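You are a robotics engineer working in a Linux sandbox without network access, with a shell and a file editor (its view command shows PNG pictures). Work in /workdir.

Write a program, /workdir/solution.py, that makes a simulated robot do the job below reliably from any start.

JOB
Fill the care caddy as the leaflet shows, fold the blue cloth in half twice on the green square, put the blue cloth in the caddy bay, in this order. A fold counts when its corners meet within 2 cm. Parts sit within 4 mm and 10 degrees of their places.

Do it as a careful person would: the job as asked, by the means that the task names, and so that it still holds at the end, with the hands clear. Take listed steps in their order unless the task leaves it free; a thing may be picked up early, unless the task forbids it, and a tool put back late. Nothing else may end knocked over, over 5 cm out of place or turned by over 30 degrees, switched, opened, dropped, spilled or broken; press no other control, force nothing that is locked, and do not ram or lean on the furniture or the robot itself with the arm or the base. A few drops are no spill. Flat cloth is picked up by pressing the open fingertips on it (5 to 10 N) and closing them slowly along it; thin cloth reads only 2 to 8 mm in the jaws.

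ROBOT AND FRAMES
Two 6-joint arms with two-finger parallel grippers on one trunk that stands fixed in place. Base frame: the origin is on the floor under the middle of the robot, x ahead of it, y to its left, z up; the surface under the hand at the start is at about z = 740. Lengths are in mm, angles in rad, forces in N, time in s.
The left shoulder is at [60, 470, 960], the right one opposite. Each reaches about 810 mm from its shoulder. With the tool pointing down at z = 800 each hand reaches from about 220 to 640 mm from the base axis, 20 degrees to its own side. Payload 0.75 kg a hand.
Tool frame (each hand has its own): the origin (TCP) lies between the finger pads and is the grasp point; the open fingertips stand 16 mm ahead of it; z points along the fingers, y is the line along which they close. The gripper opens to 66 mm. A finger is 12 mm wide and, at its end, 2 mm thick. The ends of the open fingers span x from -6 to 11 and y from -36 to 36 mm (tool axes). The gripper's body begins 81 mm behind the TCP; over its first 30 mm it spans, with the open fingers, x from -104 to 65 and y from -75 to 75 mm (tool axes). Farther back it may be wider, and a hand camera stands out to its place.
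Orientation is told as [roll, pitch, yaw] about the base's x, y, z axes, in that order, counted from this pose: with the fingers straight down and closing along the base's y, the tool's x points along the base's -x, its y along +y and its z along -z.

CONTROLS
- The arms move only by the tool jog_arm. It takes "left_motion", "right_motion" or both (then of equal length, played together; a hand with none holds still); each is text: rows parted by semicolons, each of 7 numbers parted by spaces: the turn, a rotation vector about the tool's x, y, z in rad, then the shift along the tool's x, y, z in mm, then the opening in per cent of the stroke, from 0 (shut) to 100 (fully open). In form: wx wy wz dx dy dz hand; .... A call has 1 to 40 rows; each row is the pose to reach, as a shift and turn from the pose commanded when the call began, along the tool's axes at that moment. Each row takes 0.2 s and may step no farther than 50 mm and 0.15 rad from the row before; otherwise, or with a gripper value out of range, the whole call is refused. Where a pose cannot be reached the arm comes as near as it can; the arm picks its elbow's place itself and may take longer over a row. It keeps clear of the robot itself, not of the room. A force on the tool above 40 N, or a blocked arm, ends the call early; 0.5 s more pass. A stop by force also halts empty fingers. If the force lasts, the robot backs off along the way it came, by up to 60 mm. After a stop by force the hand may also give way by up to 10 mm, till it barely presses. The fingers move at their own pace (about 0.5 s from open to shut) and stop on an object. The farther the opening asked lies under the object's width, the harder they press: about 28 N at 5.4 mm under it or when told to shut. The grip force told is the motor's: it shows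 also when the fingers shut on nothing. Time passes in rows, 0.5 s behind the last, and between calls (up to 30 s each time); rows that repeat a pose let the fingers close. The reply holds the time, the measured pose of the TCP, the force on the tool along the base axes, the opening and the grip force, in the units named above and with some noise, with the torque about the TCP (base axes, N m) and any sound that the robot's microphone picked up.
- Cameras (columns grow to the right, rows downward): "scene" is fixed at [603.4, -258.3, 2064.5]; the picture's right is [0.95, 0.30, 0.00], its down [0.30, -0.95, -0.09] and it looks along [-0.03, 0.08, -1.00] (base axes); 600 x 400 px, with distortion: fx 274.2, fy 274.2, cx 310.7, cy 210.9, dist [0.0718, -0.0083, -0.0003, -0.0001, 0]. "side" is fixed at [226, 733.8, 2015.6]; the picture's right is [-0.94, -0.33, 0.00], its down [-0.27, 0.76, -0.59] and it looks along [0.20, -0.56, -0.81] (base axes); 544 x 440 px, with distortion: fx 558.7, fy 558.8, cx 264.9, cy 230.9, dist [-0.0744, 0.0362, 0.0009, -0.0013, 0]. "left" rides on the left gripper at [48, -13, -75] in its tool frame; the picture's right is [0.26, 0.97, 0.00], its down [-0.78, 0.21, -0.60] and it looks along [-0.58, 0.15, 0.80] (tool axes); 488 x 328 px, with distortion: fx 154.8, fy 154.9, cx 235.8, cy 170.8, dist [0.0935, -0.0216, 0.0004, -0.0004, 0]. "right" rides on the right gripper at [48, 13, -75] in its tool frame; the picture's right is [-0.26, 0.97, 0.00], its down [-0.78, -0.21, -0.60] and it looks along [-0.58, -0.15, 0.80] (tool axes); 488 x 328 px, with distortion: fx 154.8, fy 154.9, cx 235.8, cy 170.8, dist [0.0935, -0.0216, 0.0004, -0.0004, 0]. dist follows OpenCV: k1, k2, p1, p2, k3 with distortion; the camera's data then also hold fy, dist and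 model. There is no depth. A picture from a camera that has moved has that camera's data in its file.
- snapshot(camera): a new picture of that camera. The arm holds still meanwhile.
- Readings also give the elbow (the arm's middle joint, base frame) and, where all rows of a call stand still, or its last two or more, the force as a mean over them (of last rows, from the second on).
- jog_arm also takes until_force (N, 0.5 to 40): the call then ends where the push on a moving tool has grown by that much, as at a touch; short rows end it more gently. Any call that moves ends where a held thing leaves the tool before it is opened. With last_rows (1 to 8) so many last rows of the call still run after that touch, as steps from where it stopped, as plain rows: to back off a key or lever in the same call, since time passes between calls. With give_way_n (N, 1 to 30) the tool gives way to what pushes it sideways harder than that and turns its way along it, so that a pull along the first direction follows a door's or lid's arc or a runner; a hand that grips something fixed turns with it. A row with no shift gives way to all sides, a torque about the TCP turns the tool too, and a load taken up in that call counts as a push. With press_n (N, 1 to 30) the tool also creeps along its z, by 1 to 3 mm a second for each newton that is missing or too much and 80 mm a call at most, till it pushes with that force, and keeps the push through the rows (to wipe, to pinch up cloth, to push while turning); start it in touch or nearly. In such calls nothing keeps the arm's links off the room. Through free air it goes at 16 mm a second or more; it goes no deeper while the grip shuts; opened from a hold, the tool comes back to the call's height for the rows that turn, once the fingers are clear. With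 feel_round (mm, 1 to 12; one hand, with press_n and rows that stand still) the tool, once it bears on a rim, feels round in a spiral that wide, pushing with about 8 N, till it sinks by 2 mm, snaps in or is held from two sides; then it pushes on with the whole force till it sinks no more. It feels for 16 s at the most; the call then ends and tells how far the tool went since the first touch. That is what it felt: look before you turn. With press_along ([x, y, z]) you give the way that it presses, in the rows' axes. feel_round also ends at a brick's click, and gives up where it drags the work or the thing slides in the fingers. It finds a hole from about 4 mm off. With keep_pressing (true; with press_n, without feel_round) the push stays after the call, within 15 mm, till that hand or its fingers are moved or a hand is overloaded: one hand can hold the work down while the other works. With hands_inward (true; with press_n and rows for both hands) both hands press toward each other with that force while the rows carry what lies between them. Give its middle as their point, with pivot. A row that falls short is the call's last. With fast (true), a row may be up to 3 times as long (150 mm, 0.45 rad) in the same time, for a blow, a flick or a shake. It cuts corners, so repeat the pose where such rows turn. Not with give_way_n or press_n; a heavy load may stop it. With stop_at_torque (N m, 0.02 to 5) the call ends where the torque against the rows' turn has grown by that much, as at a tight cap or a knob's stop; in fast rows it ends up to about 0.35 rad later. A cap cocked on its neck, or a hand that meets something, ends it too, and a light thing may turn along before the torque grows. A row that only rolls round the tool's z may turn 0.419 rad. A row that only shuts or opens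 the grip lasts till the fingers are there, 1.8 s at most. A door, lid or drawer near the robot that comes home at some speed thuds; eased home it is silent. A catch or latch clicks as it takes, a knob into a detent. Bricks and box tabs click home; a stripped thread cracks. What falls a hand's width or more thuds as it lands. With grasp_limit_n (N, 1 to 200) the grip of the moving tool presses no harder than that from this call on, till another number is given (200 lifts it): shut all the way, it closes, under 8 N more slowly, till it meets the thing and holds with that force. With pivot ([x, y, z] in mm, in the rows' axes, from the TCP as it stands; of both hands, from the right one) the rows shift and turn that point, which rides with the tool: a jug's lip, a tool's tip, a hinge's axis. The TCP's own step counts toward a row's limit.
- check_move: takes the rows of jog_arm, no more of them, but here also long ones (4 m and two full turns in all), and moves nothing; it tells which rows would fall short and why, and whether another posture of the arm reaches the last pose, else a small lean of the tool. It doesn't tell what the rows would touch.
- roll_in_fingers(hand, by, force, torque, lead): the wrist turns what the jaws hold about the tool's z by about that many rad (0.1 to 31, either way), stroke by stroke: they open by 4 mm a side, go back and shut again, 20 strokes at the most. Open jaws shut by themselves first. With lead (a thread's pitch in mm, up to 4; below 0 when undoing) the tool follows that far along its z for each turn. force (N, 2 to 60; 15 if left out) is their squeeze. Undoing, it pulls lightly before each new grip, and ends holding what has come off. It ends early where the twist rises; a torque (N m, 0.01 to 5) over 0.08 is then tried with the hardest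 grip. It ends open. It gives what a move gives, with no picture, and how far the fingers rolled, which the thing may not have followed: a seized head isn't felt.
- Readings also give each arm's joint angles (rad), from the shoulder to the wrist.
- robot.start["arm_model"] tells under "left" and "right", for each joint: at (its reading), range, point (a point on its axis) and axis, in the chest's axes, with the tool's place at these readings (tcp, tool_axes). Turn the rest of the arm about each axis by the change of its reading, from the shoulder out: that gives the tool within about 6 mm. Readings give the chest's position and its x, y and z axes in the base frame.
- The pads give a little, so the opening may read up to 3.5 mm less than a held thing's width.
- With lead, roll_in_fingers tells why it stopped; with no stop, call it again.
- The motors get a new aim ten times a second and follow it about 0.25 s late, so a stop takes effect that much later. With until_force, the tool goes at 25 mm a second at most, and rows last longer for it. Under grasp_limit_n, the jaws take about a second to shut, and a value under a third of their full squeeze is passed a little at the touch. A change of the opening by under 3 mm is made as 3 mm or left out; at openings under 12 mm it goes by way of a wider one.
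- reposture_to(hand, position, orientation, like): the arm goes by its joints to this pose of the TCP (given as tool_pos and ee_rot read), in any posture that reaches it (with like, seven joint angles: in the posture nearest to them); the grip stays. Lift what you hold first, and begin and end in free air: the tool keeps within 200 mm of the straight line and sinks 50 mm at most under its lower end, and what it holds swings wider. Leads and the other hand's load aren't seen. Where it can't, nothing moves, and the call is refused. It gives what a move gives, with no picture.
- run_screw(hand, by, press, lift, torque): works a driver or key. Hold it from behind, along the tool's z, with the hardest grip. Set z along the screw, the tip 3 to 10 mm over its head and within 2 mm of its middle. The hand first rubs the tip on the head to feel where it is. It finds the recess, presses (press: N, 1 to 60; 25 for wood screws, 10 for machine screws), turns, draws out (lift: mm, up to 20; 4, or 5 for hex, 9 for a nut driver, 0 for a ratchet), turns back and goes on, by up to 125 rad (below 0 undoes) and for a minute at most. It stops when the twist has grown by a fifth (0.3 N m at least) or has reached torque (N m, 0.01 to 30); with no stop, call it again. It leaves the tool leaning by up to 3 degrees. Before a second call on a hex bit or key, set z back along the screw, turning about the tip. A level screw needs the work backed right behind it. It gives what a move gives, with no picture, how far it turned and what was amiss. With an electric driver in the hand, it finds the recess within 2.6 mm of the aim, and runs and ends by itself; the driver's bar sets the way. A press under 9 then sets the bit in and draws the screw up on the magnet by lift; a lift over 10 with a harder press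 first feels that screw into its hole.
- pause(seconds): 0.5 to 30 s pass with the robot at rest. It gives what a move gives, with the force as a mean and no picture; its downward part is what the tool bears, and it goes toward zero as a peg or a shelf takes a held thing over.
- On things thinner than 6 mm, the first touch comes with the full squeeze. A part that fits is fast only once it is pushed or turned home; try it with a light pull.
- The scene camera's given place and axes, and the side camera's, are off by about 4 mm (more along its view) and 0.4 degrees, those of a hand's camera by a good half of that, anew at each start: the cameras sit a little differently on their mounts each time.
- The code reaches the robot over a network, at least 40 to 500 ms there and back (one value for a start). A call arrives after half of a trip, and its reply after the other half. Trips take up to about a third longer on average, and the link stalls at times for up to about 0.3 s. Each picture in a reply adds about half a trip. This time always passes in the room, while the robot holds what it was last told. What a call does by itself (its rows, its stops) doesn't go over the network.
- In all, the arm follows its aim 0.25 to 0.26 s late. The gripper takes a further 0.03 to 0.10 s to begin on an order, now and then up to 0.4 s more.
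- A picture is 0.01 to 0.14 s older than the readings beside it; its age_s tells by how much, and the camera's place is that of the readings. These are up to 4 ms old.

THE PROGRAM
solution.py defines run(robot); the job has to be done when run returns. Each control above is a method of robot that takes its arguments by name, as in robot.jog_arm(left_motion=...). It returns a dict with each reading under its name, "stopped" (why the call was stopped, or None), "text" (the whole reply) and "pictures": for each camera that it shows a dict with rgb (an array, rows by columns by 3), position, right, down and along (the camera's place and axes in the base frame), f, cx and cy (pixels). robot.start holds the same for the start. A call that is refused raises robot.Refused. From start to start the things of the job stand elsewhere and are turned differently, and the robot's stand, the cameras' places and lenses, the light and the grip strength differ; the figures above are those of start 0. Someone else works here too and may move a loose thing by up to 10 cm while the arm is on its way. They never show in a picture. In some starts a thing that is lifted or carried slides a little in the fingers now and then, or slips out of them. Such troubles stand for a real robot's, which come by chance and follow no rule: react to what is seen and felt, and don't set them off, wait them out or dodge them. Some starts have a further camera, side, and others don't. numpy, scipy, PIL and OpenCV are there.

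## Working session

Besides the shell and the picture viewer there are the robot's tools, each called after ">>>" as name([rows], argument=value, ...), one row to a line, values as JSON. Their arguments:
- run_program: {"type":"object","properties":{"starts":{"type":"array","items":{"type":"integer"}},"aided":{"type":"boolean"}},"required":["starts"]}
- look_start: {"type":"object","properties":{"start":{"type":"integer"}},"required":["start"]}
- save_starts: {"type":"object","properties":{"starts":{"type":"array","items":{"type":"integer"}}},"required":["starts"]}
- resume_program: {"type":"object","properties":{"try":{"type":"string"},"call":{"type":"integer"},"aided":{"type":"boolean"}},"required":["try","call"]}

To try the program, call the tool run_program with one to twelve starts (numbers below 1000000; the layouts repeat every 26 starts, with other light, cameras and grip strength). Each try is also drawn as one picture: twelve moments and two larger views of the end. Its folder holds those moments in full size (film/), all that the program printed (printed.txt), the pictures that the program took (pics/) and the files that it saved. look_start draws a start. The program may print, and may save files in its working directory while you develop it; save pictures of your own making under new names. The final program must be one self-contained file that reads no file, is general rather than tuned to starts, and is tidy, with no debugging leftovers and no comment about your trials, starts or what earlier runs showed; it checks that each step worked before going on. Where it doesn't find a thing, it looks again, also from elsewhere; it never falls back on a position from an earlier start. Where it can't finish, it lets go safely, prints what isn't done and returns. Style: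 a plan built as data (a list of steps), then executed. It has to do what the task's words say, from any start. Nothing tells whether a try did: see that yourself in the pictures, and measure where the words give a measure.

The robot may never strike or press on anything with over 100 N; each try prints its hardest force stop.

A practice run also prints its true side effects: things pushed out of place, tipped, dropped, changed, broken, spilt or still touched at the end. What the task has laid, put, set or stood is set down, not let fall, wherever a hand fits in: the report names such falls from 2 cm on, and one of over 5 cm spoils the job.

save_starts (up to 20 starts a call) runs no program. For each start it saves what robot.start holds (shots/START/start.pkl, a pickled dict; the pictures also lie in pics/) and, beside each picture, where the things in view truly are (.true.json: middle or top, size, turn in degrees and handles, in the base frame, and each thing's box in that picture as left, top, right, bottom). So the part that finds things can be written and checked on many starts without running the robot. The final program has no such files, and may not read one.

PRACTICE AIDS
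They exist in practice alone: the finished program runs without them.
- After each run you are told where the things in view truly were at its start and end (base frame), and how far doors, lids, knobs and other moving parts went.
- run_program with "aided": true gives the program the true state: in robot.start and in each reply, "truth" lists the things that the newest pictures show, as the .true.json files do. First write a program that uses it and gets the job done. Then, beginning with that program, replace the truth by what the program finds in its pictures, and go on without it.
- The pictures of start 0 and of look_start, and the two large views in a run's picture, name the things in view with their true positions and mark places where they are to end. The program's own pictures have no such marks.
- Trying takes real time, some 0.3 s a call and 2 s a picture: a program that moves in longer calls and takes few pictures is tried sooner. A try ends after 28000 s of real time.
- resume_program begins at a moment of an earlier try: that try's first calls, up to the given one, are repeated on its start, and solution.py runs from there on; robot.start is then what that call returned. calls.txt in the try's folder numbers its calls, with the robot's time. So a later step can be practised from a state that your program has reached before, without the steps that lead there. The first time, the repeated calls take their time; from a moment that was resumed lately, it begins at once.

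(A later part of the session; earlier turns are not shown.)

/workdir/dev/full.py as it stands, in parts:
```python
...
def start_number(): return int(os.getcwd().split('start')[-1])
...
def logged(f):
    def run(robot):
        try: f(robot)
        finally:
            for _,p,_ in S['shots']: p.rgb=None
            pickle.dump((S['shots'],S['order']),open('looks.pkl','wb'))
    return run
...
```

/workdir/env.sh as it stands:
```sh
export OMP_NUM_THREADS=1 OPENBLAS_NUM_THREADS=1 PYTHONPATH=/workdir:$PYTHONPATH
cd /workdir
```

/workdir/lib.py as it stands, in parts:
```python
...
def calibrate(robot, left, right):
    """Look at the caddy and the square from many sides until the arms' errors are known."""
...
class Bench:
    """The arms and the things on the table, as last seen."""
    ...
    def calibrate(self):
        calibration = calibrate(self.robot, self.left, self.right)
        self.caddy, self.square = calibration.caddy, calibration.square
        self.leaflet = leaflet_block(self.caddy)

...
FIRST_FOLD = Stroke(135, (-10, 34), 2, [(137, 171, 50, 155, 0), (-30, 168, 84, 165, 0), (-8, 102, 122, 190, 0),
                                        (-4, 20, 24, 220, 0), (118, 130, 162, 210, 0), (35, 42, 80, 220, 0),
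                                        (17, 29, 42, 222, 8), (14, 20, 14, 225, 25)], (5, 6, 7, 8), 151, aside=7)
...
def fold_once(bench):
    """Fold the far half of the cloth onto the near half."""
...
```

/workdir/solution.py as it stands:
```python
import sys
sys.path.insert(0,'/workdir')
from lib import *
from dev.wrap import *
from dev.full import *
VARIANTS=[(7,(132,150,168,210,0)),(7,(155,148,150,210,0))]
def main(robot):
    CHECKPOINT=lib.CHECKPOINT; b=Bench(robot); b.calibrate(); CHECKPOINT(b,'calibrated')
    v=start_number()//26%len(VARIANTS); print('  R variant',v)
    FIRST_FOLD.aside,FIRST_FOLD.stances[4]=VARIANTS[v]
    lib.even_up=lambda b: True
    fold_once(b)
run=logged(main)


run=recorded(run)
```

```bash
cd /workdir && cat exp/c5.py exp/c6.py && cat build.py && cat dev/first.py && cat /tmp/f2.py /tmp/v5.py; ls exp dev
```

```text
from dev.full import *
VARIANTS=[(7,(132,150,168,210,0)),(7,(155,148,150,210,0))]
def main(robot):
    CHECKPOINT=lib.CHECKPOINT; b=Bench(robot); b.calibrate(); CHECKPOINT(b,'calibrated')
    v=start_number()//26%len(VARIANTS); print('  R variant',v)
    FIRST_FOLD.aside,FIRST_FOLD.stances[4]=VARIANTS[v]
    lib.even_up=lambda b: True
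    fold_once(b)
run=logged(main)
from dev.full import *
VARIANTS=[(7,(118,130,162,210,0)),(10,(120,125,165,210,0))]
def main(robot):
    CHECKPOINT=lib.CHECKPOINT; b=Bench(robot); b.calibrate(); CHECKPOINT(b,'calibrated')
    v=start_number()//26%len(VARIANTS); print('  R variant',v)
    FIRST_FOLD.aside,FIRST_FOLD.stances[4]=VARIANTS[v]
    fold_once(b); CHECKPOINT(b,'tidy')
    fold_again(b); CHECKPOINT(b,'two')
    stow(b)
run=logged(main)
"""build.py [exp.py]: write lib.py (all of src); solution.py is the clean program, or a dev runner if an experiment is given."""
import sys,glob
src=''.join(open(f).read() for f in sorted(glob.glob('/workdir/src/*.py'))).rstrip()+'\n'
open('/workdir/lib.py','w').write(src)
if len(sys.argv)>1:
    src="import sys\nsys.path.insert(0,'/workdir')\nfrom lib import *\nfrom dev.wrap import *\n"+open(sys.argv[1]).read()+'\n\nrun=recorded(run)\n'
open('/workdir/solution.py','w').write(src)
from dev.full import *
import sys,re
def first(pattern):
    rows=[]
    for run in sorted(glob.glob('/workdir/runs/'+pattern)):
        run=run.split('/')[-1]; txt=open(f'/workdir/runs/{run}/full.txt').read(); m=re.search(r'== checkpoint (\d+) one',txt)
        if not m: print(run,'no fold',txt[-300:]); continue
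        shots,order=looks(run); n=int(m.group(1)); k=len(re.findall('r track',txt[:m.start()]))
        ck=pickle.load(open(f'/workdir/runs/{run}/ck_{n:04d}.pkl','rb')); b=ck[1][0]; off=(b.square[:3,3]-ck[2]['green square']['top'])*[1,1,0] if 'green square' in ck[2] else np.zeros(3)
        sel=[s for s in shots if s[0]<=n][-4-k:-2]; C=[(np.array(s[2]['own_corners'])+off)[order] for s in sel]
        v=re.search(r'variant (\d+)',txt); s=re.search(r'strip true (.*?) err .* top (\d+) .* yaw (\S+)',txt)
        rows.append((v.group(1) if v else '',run[9:],'tip',js(apply(inverse(sel[1][1].tool),C[1][2])[[0,2]]),'D',js((C[1]-C[0])[0,:2]),'B5',js((C[1][3]-C[1][1])),'D end',js((C[-1]-C[1])[0,:2]),s.group(1),'top',s.group(2),'yaw',s.group(3)))
    for r in sorted(rows): print(*r)
if __name__=='__main__': first(sys.argv[1])
from dev.full import *
import sys,re,copy
rows=[]
for run in sorted(glob.glob('/workdir/runs/'+sys.argv[1])):
    run=run.split('/')[-1]
    try:
        txt=open(f'/workdir/runs/{run}/full.txt').read(); m=re.search(r'== checkpoint (\d+) one',txt)
        if not m: continue
        shots,order=looks(run); n=int(m.group(1)); k=len(re.findall('r track',txt[:m.start()]))
        ck=pickle.load(open(f'/workdir/runs/{run}/ck_{n:04d}.pkl','rb')); b=ck[1][0]; off=(b.square[:3,3]-ck[2]['green square']['top'])*[1,1,0]
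        sel=[s for s in shots if s[0]<=n][-4-k:-2]; C=[(np.array(s[2]['own_corners'])+off)[order] for s in sel]
        v=re.search(r'variant (\d+)',txt); s=re.search(r'strip true (.*?) seen .* top (\d+) .* yaw (\S+)',txt)
        tip=apply(inverse(sel[1][1].tool),C[1][2])
        _,L=pickle.load(open(f'/workdir/runs/{run}/log.pkl','rb')); arm=b.right
        n0=sel[0][0]; P=[]
        for j in range(n0-1,sel[1][0]):
            nm,kw,r=L[j]
            if nm=='jog_arm':
                arm.take_readings(r); P.append(('press_n' in kw,arm.tool,arm.force))
        pr=[i for i,p in enumerate(P) if p[0]]
        A=C[0][2]; ax=sel[0][1].tool[:3,0]; ay=sel[0][1].tool[:3,1]
        f=lambda T:js([(A-apply(T,TIP))@ax,(A-apply(T,TIP))@ay])
        T=P[pr[1]][1]
        diag=unit(C[0][2]-C[0][1])
        rows.append((tip[0],run,v.group(1) if v else '-','tip',js(tip[[0,2]]),'before',f(P[pr[0]-1][1]),'pressed',f(P[pr[0]][1]),'closed',f(T),'z %.1f'%(apply(T,TIP)[2]-TABLE),'xtilt %.1f ytilt %.1f'%tuple(np.degrees(T[2,:2])),'rot %.0f'%(np.degrees(ax@diag)),s.group(1),'top',s.group(2),'yaw',s.group(3)))
    except Exception as e: print(run,repr(e))
for r in sorted(rows): print(*r[1:])
from dev.full import *
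import sys,re
ims=[]
for run in sorted(glob.glob('/workdir/runs/'+sys.argv[1])):
    run=run.split('/')[-1]
    txt=open(f'/workdir/runs/{run}/full.txt').read(); m=re.search(r'== checkpoint (\d+) one',txt)
    if not m: continue
    shots,order=looks(run); n=int(m.group(1)); k=len(re.findall('r track',txt[:m.start()]))
    ck=pickle.load(open(f'/workdir/runs/{run}/ck_{n:04d}.pkl','rb')); b=ck[1][0]; off=(b.square[:3,3]-ck[2]['green square']['top'])*[1,1,0]
    sel=[s for s in shots if s[0]<=n][-4-k:-2]; C=[(np.array(s[2]['own_corners'])+off)[order] for s in sel]
    col=[]
    for j in eval(sys.argv[2]):
        p=sel[j][1]; im=np.ascontiguousarray(p.raw[:,:,::-1]).copy()
        for nm,c in zip('DCAB',C[j]):
            u,v=p.pixels(c).astype(int); cv2.putText(im,nm,(u,v),0,0.4,(0,255,255),1,16); cv2.circle(im,(u,v),1,(0,0,255),-1)
        im=im[:190,150:390]; cv2.putText(im,run[9:],(3,15),0,0.55,(0,255,255),1,16); col.append(im)
    ims.append(np.vstack(col))
ims+=[ims[0]*0]*(-len(ims)%6)
cv2.imwrite('/tmp/a.png',np.vstack([np.hstack(ims[i:i+6]) for i in range(0,len(ims),6)]))
dev:
__pycache__
calview.py
clothlib.py
est.py
filllib.py
first.py
fit_shapes.py
fold.py
full.py
kin.py
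lab2.py
logpics.py
peeks.py
recal.py
replay.py
sub.py
t_cam.py
t_parts.py
t_plan.py
view.py
wrap.py

exp:
all.py
b1.py
b2.py
b3.py
b4.py
b5.py
bag1.py
c1.py
c2.py
c3.py
c4.py
c5.py
c6.py
cloth1.py
cloth10.py
cloth11.py
cloth12.py
cloth13.py
cloth14.py
cloth15.py
cloth16.py
cloth17.py
cloth2.py
cloth3.py
cloth4.py
cloth5.py
cloth6.py
cloth7.py
cloth8.py
cloth9.py
fast1.py
feel.py
fill1.py
fold1.py
fold2.py
fold3.py
fold4.py
fold5.py
fold6.py
fold7.py
fold8.py
fold9.py
hand1.py
hand2.py
hand3.py
hand4.py
hang1.py
hang2.py
m1.py
model.py
r1.py
r2.py
survey1.py
t1.py
t2.py
two1.py
```

```bash
cd /workdir && cat src/70_cloth_sight.py src/20_arm.py
```

```text
# ---------------------------------------------------------------- the cloth and how it is seen

CLOTH = 281.0                     # the side of the open cloth
LEFT, RIGHT = 0, 1
ACROSS, INWARD = np.arange(-56, 57, 2.0), np.arange(-60, 110, 1.0)     # the map of a corner: its rows and columns
EDGE_STEPS = np.arange(-2, 9)     # by how many columns an edge may go inward from one row to the next


@dataclass
class Cloth:
    """Its near corners, which stay below, and its far ones, which are folded onto them; the left one comes first."""
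    lower: np.ndarray
    upper: np.ndarray
    skew: float = -5.0            # by how much the crease's middle lies to the left of the lower corners' middle
    doubts: tuple = (3.0, 3.0)    # by how much the lower corners may be off
    tip: np.ndarray = None        # the outermost point at the two right corners

    @property
    def middle(self):
        return on_table(np.mean([self.lower, self.upper], (0, 1)))

    def frame(self, side):
        """The frame of a lower corner: x runs towards the crease, y towards the other side."""
        leftward = flat(self.lower[LEFT] - self.lower[RIGHT])
        return pose(on_table(self.lower[side]), np.c_[np.cross(leftward, UP), leftward * (1 if side == RIGHT else -1), UP])

    def gap(self, side):
        return apply(inverse(self.frame(side)), self.upper[side])[:2]


def blueness(rgb):
    """About 0.11 for the cloth and not over 0 for the rest, in light and in shade."""
    red, green, blue = np.moveaxis(rgb, -1, 0)
    return np.minimum(blue - green, 2 * (green - red)) / (red + green + blue + 0.02)


def cloth_evidence(pictures, grid):
    """For each point, 1 where the cloth shows, -1 where something else does and 0 where it is out of sight."""
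    votes = 0
    for picture in pictures:
        pixels = picture.pixels(grid)
        votes += np.where(blueness(picture.sample(picture.rgb, pixels)) > 0.045, 1, -1) * picture.shows(pixels)
    return np.sign(votes)


def largest_patch(mask):
    patches, _ = ndimage.label(ndimage.binary_opening(mask))
    return patches == 1 + np.argmax(np.bincount(patches.ravel(), minlength=2)[1:])


def cloth_points(pictures, around, reach, height):
    """The points of the largest patch of cloth near a place, taken to lie at this height over the table."""
    grid = table_grid(around[0] + reach * np.array([-1, 1]), around[1] + reach * np.array([-1, 1]), 2.0, TABLE + height)
    return grid[largest_patch(cloth_evidence(pictures, grid) > 0)]


def fit_corner(frame, pictures, length, doubt):
    """The frame of a corner near this one, with the cloth towards x and y, and the share of its edges that show there."""
    places = np.arange(6, length, 4.0)[:, None]
    edges = Edges.join([Edges.of(places * along, along, -inward, "blue") for along, inward in (np.eye(3)[:2], np.eye(3)[1::-1])])
    return fit(lambda eye: edges, frame, pictures, (doubt, doubt, 0, 0, 0, 4), (10, 6, 4, 2.5, 1.5))


def outermost(picture, frame):
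    """The point of the cloth that juts out farthest near a corner's frame; None if that is hidden."""
    inward = unit(frame[:3, 0] + frame[:3, 1])
    along, across = np.mgrid[-38:39, -52:53]
    grid = on_table(frame[:3, 3], 1.5) + along[..., None] * inward + across[..., None] * np.cross(UP, inward)
    seen = cloth_evidence([picture], grid)
    cloth = largest_patch(seen > 0)
    if cloth.sum() < 60:
        return None
    first = along[cloth].min()
    tip = cloth & (along < first + 5)
    if first < -34 or np.abs(across[tip]).max() > 50 or np.mean(seen[ndimage.binary_dilation(tip, iterations=3)] == 0) > 0.1:
        return None
    return grid[tip].mean(0) - inward * (along[tip].mean() - first + 2.5)


def open_cloth(pictures, grid):
    """The cloth that lies open in these pictures, and how much of it does."""
    square, score = best_square(cloth_evidence(pictures, grid), grid, CLOTH / 2)
    if score < 0.45:
        return None, 0.0
    corners, shares = [], []
    for x, y in ((-1, 1), (-1, -1), (1, 1), (1, -1)):
        guess = square @ pose([x * CLOTH / 2, y * CLOTH / 2, 1], np.diag([-x, -y, 1.0]))
        seen, share = fit_corner(guess, pictures, 110, 6)
        corners.append((seen if share > 0.4 else guess)[:3, 3])
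        shares.append(share)
    return Cloth(*np.reshape(corners, (2, 2, 3))), min(shares)


def corner_map(picture, corner, inward):
    """In each row of a corner's map, where the cloth begins; and for each cell, how plainly an edge shows on the cloth."""
    across = np.arange(ACROSS[0], ACROSS[-1] + 1)[:, None, None] * np.cross(UP, inward)
    pixels = picture.pixels(corner + across + INWARD[:, None] * inward)
    rgb = picture.sample(picture.rgb, pixels)
    cloth = ndimage.binary_opening((blueness(ndimage.gaussian_filter(rgb, (0.7, 0.7, 0))) > 0.04) & picture.shows(pixels))
    inner = ndimage.binary_erosion(cloth, iterations=2, border_value=1)
    if inner.sum() < 500:
        raise Trouble("the cloth's corner is not where it was")
    nearest = ndimage.distance_transform_edt(~inner, return_distances=False, return_indices=True)
    shade = np.log(rgb.sum(-1) + 0.05)[tuple(nearest)]
    a, b, aa, ab, bb = (ndimage.gaussian_filter(shade, 1.1, order) for order in ((1, 0), (0, 1), (2, 0), (1, 1), (0, 2)))
    line = (aa + bb) / 2 + np.hypot((aa - bb) / 2, ab) + 0.2 * np.hypot(a, b)
    line = np.where(inner, np.clip(line / (np.median(line[inner]) + 0.004) - 1.6, -1, 1.5), -0.3)
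    outline = np.where(cloth.any(1), INWARD[cloth.argmax(1)] - 2, INWARD[-1])
    return outline[::2], ndimage.maximum_filter1d(line, 2, 0)[::2]


def cheapest_edges(cost):
    """For each cell, the cost of the best edge from there to the first row, and a function that gives its columns."""
    total, steps = cost.copy(), np.zeros(cost.shape, int)
    reached = np.clip(np.arange(len(INWARD)) + EDGE_STEPS[:, None], 0, len(INWARD) - 1)
    for row in range(1, len(cost)):
        options = total[row - 1][reached] + (0.07 * np.abs(EDGE_STEPS - 2) ** 1.5 + 0.6 * (EDGE_STEPS < 0))[:, None]
        total[row] += options.min(0)
        steps[row] = np.take_along_axis(reached, options.argmin(0)[None], 0)[0]

    def columns(row, column):
        return columns(row - 1, steps[row, column]) + [column] if row else [column]
    return total, columns


def unlikely(misses):
    """The cost of misses, told in their usual size; now and then one is much greater."""
    return 2.5 * np.log1p(np.square(misses) / 4)


def corner_choices(picture, frame, doubt):
    """Places for the lower of two corners near a frame, a few for the upper one, and the cost of each pair.

    The upper layer's edges follow the outline or a dark line; the lower layer has to account for the rest of the outline.
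    """
    corner, inward = frame[:3, 3] + 2 * UP, unit(frame[:3, 0] + frame[:3, 1])
    axes = np.array([np.cross(UP, inward), inward])
    outline, line = corner_map(picture, corner, inward)
    depth = INWARD - outline[:, None]
    cost = np.where(depth < -1, 3.0, np.where(depth < 2.7, -0.25, -line)) * np.exp(-0.5 * (ACROSS / 45) ** 2)[:, None]
    (first, first_columns), (last, last_columns) = cheapest_edges(cost), cheapest_edges(cost[::-1])
    tips = first + last[::-1] - cost + 0.5 * (ACROSS[:, None] ** 2 + INWARD ** 2) / doubt ** 2

    places = np.reshape(np.meshgrid(*[np.arange(-24, 25, 1.5)] * 2), (2, -1)).T
    slants, run = np.arange(-15, 16, 3.0), ACROSS - places[:, 0, None, None]
    miss = (places[:, 1, None, None] + np.abs(run) * np.tan(np.radians(45 + slants))[:, None] - outline) / (1.2 + 0.036 * np.abs(run))
    misfit = np.array([run < 0, run >= 0]) * miss ** 2 / (1 + miss ** 2) * np.exp(-0.5 * (ACROSS / 21) ** 2)
    protrusion, shortfall = 2.25 * np.sum(misfit * (miss < 0), -1) + 0.5 * (slants / 7) ** 2, 0.5 * misfit * (miss > 0)

    uppers, costs = [], []
    for row, column in sorted(np.argwhere(tips == ndimage.minimum_filter(tips, (7, 13))), key=lambda cell: tips[tuple(cell)])[:6]:
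        edge = INWARD[first_columns(row, column) + last_columns(len(ACROSS) - 1 - row, column)[-2::-1]]
        uppers.append((ACROSS[row], INWARD[column] - 1.5))
        costs.append(tips[row, column] + np.min(protrusion + shortfall @ np.clip((edge - outline - 2) / 2, 0, 1), -1).sum(0))
    return corner + (places + (0, 1)) @ axes, corner + np.array(uppers) @ axes, np.array(costs)


def crease_of(points, frame):
    """How far the strip reaches along its right corner's x at seven places from left to right, and the y of its middle there."""
    local = apply(inverse(frame), points)
    places = np.linspace(CLOTH - 25, 25, 7)
    depths = np.array([local[np.abs(local[:, 1] - place) < 3, 0].max(initial=0) for place in places])
    band = local[np.abs(local[:, 0] - np.interp(-local[:, 1], -places, depths) + 20) < 6, 1]
    return depths, (band.min() + band.max()) / 2 if len(band) else CLOTH / 2


def folded_strip(cloth, choices, depths, middle):
    """The cloth, folded once, that best agrees with the choices for its corners, with its crease and with what was expected."""
    back, sides = inverse(cloth.frame(RIGHT)), []
    for expected, doubt, (lowers, uppers, costs), depth in zip(apply(back, cloth.lower), cloth.doubts, choices, depths[[0, -1]]):
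        x, y = (apply(back, lowers) - expected)[:, :2].T
        costs = costs + unlikely((2 * depth - x - expected[0] - apply(back, uppers)[:, :1] - 272) / 7)
        sides.append((x, y, costs.min(0) + 1.5 * unlikely(np.hypot(x, y) / doubt), costs.argmin(0)))
    (left_x, left_y, left_cost), (right_x, right_y, right_cost) = np.array(sides[LEFT][:3])[..., None], sides[RIGHT][:3]
    skew = middle - (norm(cloth.lower[LEFT] - cloth.lower[RIGHT]) + left_y + right_y) / 2 + 0.4 * (left_x - right_x)
    total = left_cost + right_cost + unlikely((skew - cloth.skew) / 4) + unlikely((left_y - right_y) / 4)
    best = np.unravel_index(total.argmin(), total.shape)
    return Cloth(np.array([choices[side][0][best[side]] for side in (LEFT, RIGHT)]),
                 np.array([choices[side][1][sides[side][3][best[side]]] for side in (LEFT, RIGHT)]), (skew[best] + cloth.skew) / 2)


@dataclass
class Stack:
    """The cloth folded twice, by its outline: x of its frame runs from the loose corners to the folded one."""
    frame: np.ndarray
    sides: np.ndarray
    fullness: float
    folded_corner: np.ndarray

    @staticmethod
    def of(points, diagonal):
        """The stack that these points show, its diagonal having about that bearing."""
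        if len(points) < 1000:
            raise Trouble("the folded cloth is not where it was")
        middle, sides, angle = cv2.minAreaRect(np.float32(points[:, :2]))
        frame = flat_pose(*middle, np.radians(wound_near(angle + 45, diagonal, 90)))
        along = apply(inverse(frame), points)[:, 0]
        tip = points[along > along.max() - 10].mean(0)
        tip += frame[:3, 0] * (along.max() - apply(inverse(frame), tip)[0])
        return Stack(frame, np.array(sides), 4 * len(points) / np.prod(sides), on_table(tip))

    @property
    def tidy(self):
        return self.sides.max() < 180 and self.sides.min() > 110 and self.fullness > 0.75


# ---------------------------------------------------------------- arms

UPPER_ARM, FOREARM, HAND = 305.85, 300.0, 199.7
UPPER_ARM_RISE = 1.3748           # elevation of the upper arm at joint reading zero
STROKE = 66.0                     # opening of the gripper
JOINTS = [0, 1, 3, 4, 5, 6]       # the robot lists a seventh joint that does not move
SAG = np.radians([0.0, -0.22, -0.17, 0.0, 0.0, 0.0])        # how far a joint's aim has to lead it,
FRICTION = np.radians([0.17, 0.55, 0.3, 0.3, 0.2, 0.28])    # for its load and in the way it moves
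AGILITY = np.radians([0.3, 0.07, 0.14, 0.8, 0.8, 0.8])      # how much of a fine correction each joint takes on
MAX_ROWS = 40


class Arm:
    """One arm: its kinematics, the errors of its readings, and its motions in true coordinates."""

    def __init__(self, robot, name):
        self.robot, self.name = robot, name
        self.sign = 1 if name == "right" else -1
        model = robot.start["arm_model"][name]
        self.shoulder = np.round(robot.start["chest position"], -1) + model["point"][1]
        self.limits = np.array(model["range"])[JOINTS]
        self.errors = np.zeros(15)      # joint offsets, shift of the base, shift and turn of the camera
        self.opening, self.snapped = STROKE, False
        self.drag = 4.0                 # what friction alone reads as an upward force while the tool sinks
        self.white = white_of(robot.start["pictures"][name]["rgb"])
        self.take_readings(robot.start)
        self.command, self.doubt = self.reading, 0.2
        self.mount = self.told_mount = inverse(self.reading) @ camera_pose(robot.start["pictures"][name])

    def take_readings(self, reply):
        axes = Rotation.from_euler("xyz", reply[f"{self.name}_ee_rot"]).as_matrix() @ FINGERS_DOWN
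        self.reading = pose(reply[f"{self.name}_tool_pos"], axes)
        self.joints = np.array(reply[f"{self.name}_joint angles"])[JOINTS]
        self.width = reply[f"{self.name}_gripper_width"]
        self.force = np.array(reply[f"{self.name}_contact_force"])
        self.reply = reply

    def forward(self, joints):
        """The pose of the tool of a faultless arm at these joint angles."""
        sign = self.sign
        axes = turn([0, 0, sign * joints[0]])
        wrist = self.shoulder + axes @ turn([0, joints[1] - UPPER_ARM_RISE, 0])[:, 0] * UPPER_ARM
        axes = axes @ turn([0, joints[1] + joints[2] - np.pi / 2, 0])
        wrist = wrist + axes[:, 0] * FOREARM
        axes = axes @ turn([sign * joints[3], 0, 0]) @ turn([0, joints[4] + np.pi / 2, 0])
        axes = axes @ turn([0, 0, sign * joints[5]])
        return pose(wrist + axes[:, 2] * HAND, axes)

    def backward(self, tool):
        """The joint angles of a faultless arm for this pose, stretched out if it is too far."""
        wrist = tool[:3, 3] - HAND * tool[:3, 2] - self.shoulder
        heading = np.arctan2(wrist[1], wrist[0])
        span = np.clip(norm(wrist), 60, UPPER_ARM + FOREARM - 1)
        rise = np.arctan2(wrist[2], np.hypot(wrist[0], wrist[1]))
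        upper = rise + np.arccos((UPPER_ARM ** 2 + span ** 2 - FOREARM ** 2) / (2 * UPPER_ARM * span))
        fore = rise - np.arccos((FOREARM ** 2 + span ** 2 - UPPER_ARM ** 2) / (2 * FOREARM * span))
        axes = turn([0, 0, heading]) @ turn([0, -fore, 0])
        along, side, above = axes.T @ tool[:3, 2]
        roll, pitch = np.arctan2(side, -above), np.arccos(np.clip(along, -1, 1))
        rest = (axes @ turn([roll, 0, 0]) @ turn([0, pitch + np.pi / 2, 0])).T @ tool[:3, 0]
        shoulder = UPPER_ARM_RISE - upper
        return np.array([self.sign * heading, shoulder, np.pi / 2 - shoulder - fore,
                         self.sign * roll, pitch, self.sign * np.arctan2(rest[1], rest[0])])

    def true_pose(self, joints, errors=None):
        errors = self.errors if errors is None else errors
        return shifted(self.forward(joints + errors[:6]), errors[6:9])

    def corrected(self, reading, joints, errors=None):
        """Where the tool truly is when it is read at this pose."""
        return self.true_pose(joints, errors) @ inverse(self.forward(joints)) @ reading

    def true_mount(self, errors=None):
        errors = self.errors if errors is None else errors
        return pose(self.mount[:3, 3] + errors[9:12], turn(errors[12:15]) @ self.mount[:3, :3])

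    def joints_for(self, tool):
        """The joint readings at which the tool truly has this pose."""
        return self.backward(shifted(tool, -self.errors[6:9])) - self.errors[:6]

    @property
    def tool(self):
        return self.corrected(self.reading, self.joints)

    def heading_to(self, point):
        return bearing(np.asarray(point)[:2] - self.shoulder[:2])

    def slack(self, tool):
        """How far this pose is inside the arm's comfortable range (mm, or as much at the joints)."""
        joints = self.joints_for(tool)
        span = norm(tool[:3, 3] - HAND * tool[:3, 2] - self.shoulder - self.errors[6:9])
        room = min(np.min(joints - self.limits[:, 0]), np.min(self.limits[:, 1] - joints)) - 0.1
        wrist = min(joints[4] - 0.3, 2.2 - abs(joints[3]))
        return min(592 - span, 150 * min(room, wrist))

    def jog(self, path, openings=None, **options):
        """Send the arm through these joint readings, one for each row."""
        openings = [self.opening] * len(path) if openings is None else list(openings)
        for first in range(0, len(path), MAX_ROWS):
            rows, back = [], inverse(self.command)
            for joints, opening in zip(path[first:first + MAX_ROWS], openings[first:]):
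                goal = self.forward(joints)
                step = back @ goal
                rows.append(" ".join(f"{v:.4f}" for v in
                                     (*turn_vector(step), *step[:3, 3], 100 * opening / STROKE)))
            self.take_readings(self.robot.jog_arm(**{f"{self.name}_motion": ";".join(rows)}, **options))
            self.opening = opening
            self.snapped |= any(sound in self.reply["text"] for sound in ("snap", "click"))
            # Rows count from the robot's own aim, which it moves untold when it halts or presses.
            halted = self.reply["stopped"] or "out of reach" in self.reply["text"]
            self.command = self.reading if halted else goal
            if "press_n" in options and not halted:
                sunk = self.reading[2, 3] - 1.8 * options["press_n"] - goal[2, 3]
                along = goal[:3, :3] @ options.get("press_along", UP)
                self.command = shifted(goal, along * sunk / along[2])
            self.doubt = 1.0 if halted or "press_n" in options else self.doubt
            if halted:
                return False
        return True

    def aim(self):
        return self.backward(self.command)

    def free_move(self, way, speed):
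        """A move through free air; how far it ends from its goal tells where the robot's aim has got to."""
        arrived = self.follow(way, speed)
        if arrived:
            miss = self.reading @ inverse(self.forward(way(1)))
            self.command = blend(self.command, miss @ self.command, self.doubt)
            self.doubt = max(self.doubt / (1 + self.doubt), 0.2)
        return arrived

    def follow(self, way, speed, keep_lead=False, **options):
        """Move along way(0..1), which gives joint readings, easing in and out."""
        shares = np.linspace(0, 1, 41)
        samples = [self.forward(way(s)) for s in shares]
        times = np.cumsum([0] + [max(norm(b[:3, 3] - a[:3, 3]) / min(speed * 0.2, 44),
                                     norm(turn_vector(b @ inverse(a))) / 0.125, 1e-6)
                                 for a, b in zip(samples, samples[1:])])
        count = int(np.ceil(times[-1])) + 3
        pace = np.minimum(np.minimum(np.arange(1, count + 1), np.arange(count, 0, -1)) / 2.5, 1)
        first_lead, path = self.aim() - way(0), []
        for row, s in enumerate(np.interp(np.cumsum(pace) / pace.sum(), times / times[-1], shares)):
            moving = np.clip((way(s) - way(max(s - 0.1, 0))) / np.radians(0.1), -1, 1)
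            taken_up = 0 if keep_lead else min((row + 1) / 4, 1)
            path.append(way(s) + (1 - taken_up) * first_lead + taken_up * (SAG + moving * FRICTION))
        return self.jog(path, **options)

    def arc(self, first, last):
        """The shortest way of the joints between two poses, lifted where it would dip under its ends."""
        start, goal, heights = self.joints_for(first), self.joints_for(last), (first[2, 3], last[2, 3])

        def way(s):
            between = self.true_pose(start + s * (goal - start))
            return self.joints_for(shifted(between, UP * max(np.interp(s, (0, 1), heights) - between[2, 3], 0)))
        return way

    def swing(self, tool, speed=220):
        return self.free_move(self.arc(self.tool, tool), speed)

    def lift(self, height, speed=150):
        """Go straight up to a height."""
        tool = self.tool
        return self.free_move(lambda s: self.joints_for(shifted(tool, s * (height - tool[2, 3]) * UP)), speed)

    def trace(self, way, speed=150, **options):
        """Move the tool through the poses way(0..1), beginning where it is."""
        return self.follow(lambda s: self.joints_for(way(s)), speed, **options)

    def line(self, tool, speed=150, **options):
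        start = self.tool
        return self.trace(lambda s: blend(start, tool, s), speed, **options)

    def creep(self, shift, speed=30, **options):
        """Go on by a short straight step with the joints loaded as they are."""
        return self.line(shifted(self.tool, shift), speed, keep_lead=True, **options)

    def miss(self, tool, point, allowed, at=None):
        """How far the tool is from a pose: a point of it seen from above, and its axes, in shares of what is allowed."""
        at = self.tool if at is None else at
        across, lean = allowed
        return np.r_[(apply(tool, point) - apply(at, point))[:2] / across,
                     np.degrees(turn_vector(tool @ inverse(at))) / [lean, lean, 2.0]]

    def steer(self, tool, point, allowed, sink=0.0):
        """One step against the miss, and down by sink; the wrist, which sticks least, does the most."""
        here = self.true_pose(self.joints)
        slopes = np.array([self.miss(tool, point, allowed, here) -
                           self.miss(tool, point, allowed, self.true_pose(self.joints + 1e-3 * step))
                           for step in np.diag(AGILITY)]).T / 1e-3
        change = AGILITY * (slopes.T @ np.linalg.solve(slopes @ slopes.T + 0.1 * np.eye(5), self.miss(tool, point, allowed)))
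        change *= 0.85 * min(1, np.radians(3) / np.abs(change).max())
        if sink:
            there = self.true_pose(self.joints + change)
            change = self.joints_for(shifted(there, (apply(here, point) - apply(there, point) - sink)[2] * UP)) - self.joints
        way = np.sign(change) * (np.abs(change) > np.radians(0.06))
        lead = self.aim() - self.joints
        return self.jog([self.aim() + change + way * np.clip(0.6 * FRICTION - way * (lead - SAG), 0, 1.5 * FRICTION)])

    def settle(self, tool, point, allowed, tries=6):
        """Work off what friction leaves of the miss; allowed holds mm across and degrees of lean."""
        for _ in range(tries):
            miss = self.miss(tool, point, allowed)
            if max(norm(miss[:2]), norm(miss[2:4]), abs(miss[4])) < 1:
                return True
            self.steer(tool, point, allowed)
        return False

    def lower(self, tool, point, allowed, push=4.0, step=4.0):
        """Steer down to a pose in short steps, until it is reached, something snaps or it takes more than push (N)."""
        def gap():
            return (apply(self.tool, point) - apply(tool, point))[2]

        for _ in range(int(gap() / step + push / 2) + 6):
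            before = gap()
            if before < 1.0 or self.snapped or not self.steer(tool, point, allowed, min(before, step)):
                return
            print("      step gap %.1f drag %.1f" % (gap(), self.drag), (apply(self.tool, point) - apply(tool, point))[:2], self.force)
            if before - gap() > 0.6 * step:
                self.drag += 0.25 * np.clip(self.force[2] - self.drag, -2, 2)
            elif self.force[2] > self.drag + push:
                return

    def set_opening(self, opening, rows=1, **options):
        openings = np.linspace(self.opening, opening, rows + 1)[1:]
        return self.jog([self.aim()] * rows, openings, **options)

    def look(self):
        return Picture(self.robot.snapshot(camera=self.name)["pictures"][self.name], self)
```

```bash
cd /workdir && . ./env.sh && python /tmp/f2.py '10[5-9]_*' 2>&1 | cut -c1-230
```

```text
106_start235 KeyError('green square')
106_start239 KeyError('green square')
106_start241 KeyError('green square')
106_start242 KeyError('green square')
106_start252 KeyError('green square')
106_start258 KeyError('green square')
106_start261 KeyError('green square')
106_start265 KeyError('green square')
106_start267 KeyError('green square')
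106_start268 KeyError('green square')
106_start278 KeyError('green square')
106_start284 KeyError('green square')
105_start187 1 tip [-8,2] before [-1,-11] pressed [-1,-10] closed [0,-27] z 3.2 xtilt 0.9 ytilt 0.8 rot -1 A [12,24] B [-14,65] top 55 yaw -5
105_start200 1 tip [-7,2] before [-1,-12] pressed [0,-12] closed [-1,-26] z 3.2 xtilt 0.9 ytilt 0.4 rot -1 A [11,4] B [-14,42] top 35 yaw -3
105_start215 0 tip [-6,-1] before [-2,-11] pressed [-3,-10] closed [-2,-27] z 0.3 xtilt 1.1 ytilt 0.4 rot -0 A [21,2] B [-28,15] top 29 yaw -4
105_start183 1 tip [-5,1] before [0,-13] pressed [-2,-11] closed [-1,-28] z 0.3 xtilt 1.1 ytilt 0.6 rot -0 A [43,-7] B [-13,24] top 37 yaw 7
108_start369 0 tip [-4,0] before [5,-12] pressed [6,-12] closed [7,-27] z 4.0 xtilt 0.7 ytilt 0.6 rot -2 A [14,4] B [-24,0] top 49 yaw -2
107_start330 0 tip [-3,1] before [2,-11] pressed [3,-11] closed [4,-27] z 2.9 xtilt 0.6 ytilt 0.7 rot -1 A [26,0] B [3,10] top 39 yaw 6
109_start417 0 tip [-3,0] before [5,-14] pressed [4,-12] closed [5,-29] z 0.5 xtilt 1.0 ytilt 0.8 rot -1 A [10,4] B [-25,-2] top 45 yaw 0
107_start319 0 tip [-3,1] before [1,-13] pressed [1,-12] closed [2,-28] z 0.3 xtilt 0.6 ytilt 0.4 rot -1 A [9,4] B [-23,-1] top 40 yaw -3
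109_start414 1 tip [-2,-1] before [4,-13] pressed [4,-11] closed [6,-26] z -0.6 xtilt 0.2 ytilt 0.4 rot -1 A [9,9] B [76,8] top 38 yaw -5
105_start213 0 tip [-2,4] before [-1,-12] pressed [-1,-11] closed [-1,-26] z 3.7 xtilt 0.6 ytilt 0.7 rot -1 A [15,-3] B [-24,13] top 38 yaw -2
105_start189 1 tip [-2,2] before [-2,-11] pressed [-2,-10] closed [-1,-28] z 1.7 xtilt 0.7 ytilt 0.5 rot -1 A [35,8] B [-18,40] top 41 yaw 3
108_start382 0 tip [-1,1] before [6,-13] pressed [6,-13] closed [6,-27] z 2.4 xtilt 0.7 ytilt 0.7 rot -1 A [-3,6] B [-32,-4] top 24 yaw -1
108_start371 0 tip [0,0] before [5,-13] pressed [5,-12] closed [6,-29] z 1.2 xtilt 0.7 ytilt 0.4 rot -1 A [10,7] B [-20,-6] top 48 yaw -4
105_start232 0 tip [1,-5] before [-4,-7] pressed [-4,-7] closed [-3,-21] z -0.3 xtilt 0.8 ytilt 0.3 rot -1 A [21,9] B [0,27] top 31 yaw 5
109_start434 0 tip [1,-1] before [6,-12] pressed [6,-11] closed [7,-26] z 2.5 xtilt 0.6 ytilt 0.9 rot -1 A [13,6] B [-5,-2] top 35 yaw -7
109_start440 0 tip [1,-3] before [4,-14] pressed [5,-13] closed [8,-28] z -0.2 xtilt 0.0 ytilt 0.9 rot -1 A [-3,7] B [-12,-9] top 38 yaw -4
105_start209 0 tip [1,7] before [-1,-15] pressed [-1,-13] closed [0,-31] z -0.2 xtilt 0.9 ytilt 0.8 rot -0 A [21,6] B [0,18] top 24 yaw 4
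108_start372 0 tip [2,-1] before [5,-11] pressed [4,-10] closed [5,-28] z 0.0 xtilt 0.7 ytilt 0.5 rot -1 A [0,7] B [-15,-7] top 34 yaw -4
107_start304 1 tip [2,1] before [5,-10] pressed [5,-9] closed [5,-25] z 3.4 xtilt 0.7 ytilt 0.4 rot -1 A [1,5] B [-17,-6] top 22 yaw -1
105_start216 0 tip [3,6] before [-3,-11] pressed [-4,-10] closed [-2,-28] z -0.2 xtilt 0.7 ytilt 0.4 rot -1 A [20,7] B [1,15] top 22 yaw 3
105_start226 0 tip [4,-4] before [0,-10] pressed [-1,-10] closed [-2,-25] z 3.3 xtilt 0.9 ytilt 0.5 rot -1 A [22,7] B [1,20] top 26 yaw 7
105_start190 1 tip [4,6] before [-3,-11] pressed [-5,-9] closed [-4,-27] z 0.0 xtilt 0.7 ytilt 0.3 rot -1 A [21,12] B [1,21] top 29 yaw 2
108_start343 1 tip [4,2] before [9,-11] pressed [9,-10] closed [9,-27] z 3.3 xtilt 0.8 ytilt 0.8 rot -1 A [5,11] B [-27,-8] top 50 yaw -2
109_start421 0 tip [5,2] before [8,-11] pressed [7,-10] closed [7,-27] z 3.6 xtilt 0.8 ytilt 0.7 rot -2 A [9,9] B [-13,-7] top 49 yaw -5
108_start362 1 tip [5,0] before [9,-9] pressed [9,-8] closed [11,-24] z -0.7 xtilt 0.6 ytilt 0.5 rot -2 A [7,11] B [-12,-12] top 48 yaw -0
105_start206 1 tip [5,-7] before [-5,-14] pressed [-5,-13] closed [-4,-28] z -0.9 xtilt 0.6 ytilt 0.7 rot -1 A [21,6] B [1,23] top 29 yaw 9
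109_start423 0 tip [5,6] before [6,-14] pressed [6,-12] closed [6,-30] z 0.9 xtilt 0.7 ytilt 0.4 rot -1 A [8,12] B [-10,-7] top 37 yaw -7
107_start320 0 tip [6,9] before [0,-13] pressed [-2,-9] closed [-1,-25] z -0.1 xtilt 1.3 ytilt -0.0 rot -2 A [4,12] B [9,-10] top 18 yaw 0
109_start408 1 tip [6,-2] before [4,-10] pressed [5,-9] closed [5,-25] z 3.4 xtilt 0.8 ytilt 0.6 rot -1 A [2,5] B [-4,-1] top 18 yaw -4
108_start388 0 tip [6,3] before [3,-14] pressed [3,-13] closed [4,-29] z 0.0 xtilt 0.8 ytilt 0.6 rot -1 A [21,9] B [19,-4] top 21 yaw 7
109_start397 1 tip [6,0] before [5,-11] pressed [6,-11] closed [6,-28] z -0.2 xtilt 0.6 ytilt 0.5 rot -1 A [-40,54] B [36,-30] top 21 yaw -12
107_start336 0 tip [6,-4] before [-2,-13] pressed [-1,-12] closed [-1,-28] z -0.6 xtilt 0.9 ytilt 0.4 rot -1 A [5,4] B [-8,4] top 20 yaw 2
107_start291 1 tip [6,-4] before [5,-10] pressed [5,-10] closed [7,-26] z 3.5 xtilt 0.8 ytilt 0.9 rot -2 A [-1,7] B [-1,-5] top 18 yaw -2
109_start391 1 tip [7,-5] before [7,-14] pressed [8,-14] closed [9,-29] z 1.3 xtilt 0.3 ytilt 0.6 rot -0 A [-43,50] B [1,-22] top 19 yaw -5
108_start365 0 tip [7,6] before [7,-13] pressed [5,-11] closed [7,-29] z 0.1 xtilt 0.6 ytilt 0.8 rot -1 A [12,7] B [-14,-2] top 41 yaw 1
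107_start293 1 tip [7,-3] before [3,-13] pressed [3,-12] closed [4,-29] z 0.4 xtilt 0.9 ytilt 0.6 rot -1 A [11,4] B [0,-1] top 18 yaw 1
107_start317 0 tip [7,8] before [3,-12] pressed [3,-10] closed [3,-26] z 3.6 xtilt 0.5 ytilt 0.4 rot -1 A [9,9] B [-10,-5] top 39 yaw -3
108_start339 1 tip [8,-5] before [8,-14] pressed [7,-13] closed [9,-29] z -0.2 xtilt 0.8 ytilt 0.7 rot -1 A [-7,12] B [-2,-9] top 19 yaw 3
109_start395 1 tip [8,8] before [6,-10] pressed [4,-9] closed [5,-26] z 3.5 xtilt 1.3 ytilt 0.3 rot -1 A [3,12] B [-6,-8] top 37 yaw -6
107_start287 1 tip [9,4] before [7,-12] pressed [6,-10] closed [7,-29] z 0.4 xtilt 0.7 ytilt 0.8 rot -1 A [0,9] B [-1,-5] top 19 yaw 5
108_start356 1 tip [9,-5] before [8,-13] pressed [8,-12] closed [8,-29] z 2.5 xtilt 0.8 ytilt 1.3 rot -1 A [8,6] B [4,-4] top 18 yaw 1
108_start345 1 tip [11,4] before [8,-12] pressed [7,-10] closed [9,-27] z 0.2 xtilt 1.0 ytilt 0.4 rot -0 A [-4,15] B [9,-12] top 18 yaw -2
107_start313 0 tip [11,3] before [2,-13] pressed [2,-12] closed [3,-29] z 1.4 xtilt 0.7 ytilt 0.7 rot -1 A [8,6] B [0,-3] top 19 yaw 6
107_start294 1 tip [12,4] before [5,-12] pressed [3,-9] closed [4,-28] z -0.7 xtilt 1.1 ytilt 0.6 rot -1 A [-1,12] B [5,-8] top 19 yaw -1
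108_start346 1 tip [13,5] before [8,-11] pressed [6,-9] closed [7,-27] z 0.8 xtilt 1.0 ytilt -0.1 rot -1 A [-10,21] B [11,-17] top 18 yaw -4
109_start424 0 tip [14,5] before [4,-12] pressed [4,-10] closed [4,-28] z 0.6 xtilt 0.9 ytilt 0.7 rot -1 A [2,12] B [8,-8] top 25 yaw -2
109_start398 1 tip [14,4] before [5,-11] pressed [4,-9] closed [5,-27] z 0.1 xtilt 0.7 ytilt 0.5 rot -2 A [4,14] B [16,-11] top 30 yaw -4
```

```bash
cd /workdir && . ./env.sh && cat > exp/c5.py <<'EOF'
from dev.full import *
VARIANTS=[(13,(3,-7)),(17,(5,-10))]
def main(robot):
    CHECKPOINT=lib.CHECKPOINT; b=Bench(robot); b.calibrate(); CHECKPOINT(b,'calibrated')
    v=start_number()//26%len(VARIANTS); print('  R variant',v)
    FIRST_FOLD.aside,(dx,dy)=VARIANTS[v]
    for k in (5,6,7):
        s=FIRST_FOLD.stances[k]; FIRST_FOLD.stances[k]=(s[0]+dx,s[1]+dy,*s[2:])
    lib.even_up=lambda b: True
    fold_once(b)
run=logged(main)
EOF
python build.py exp/c5.py
```

```text
(no output)
```

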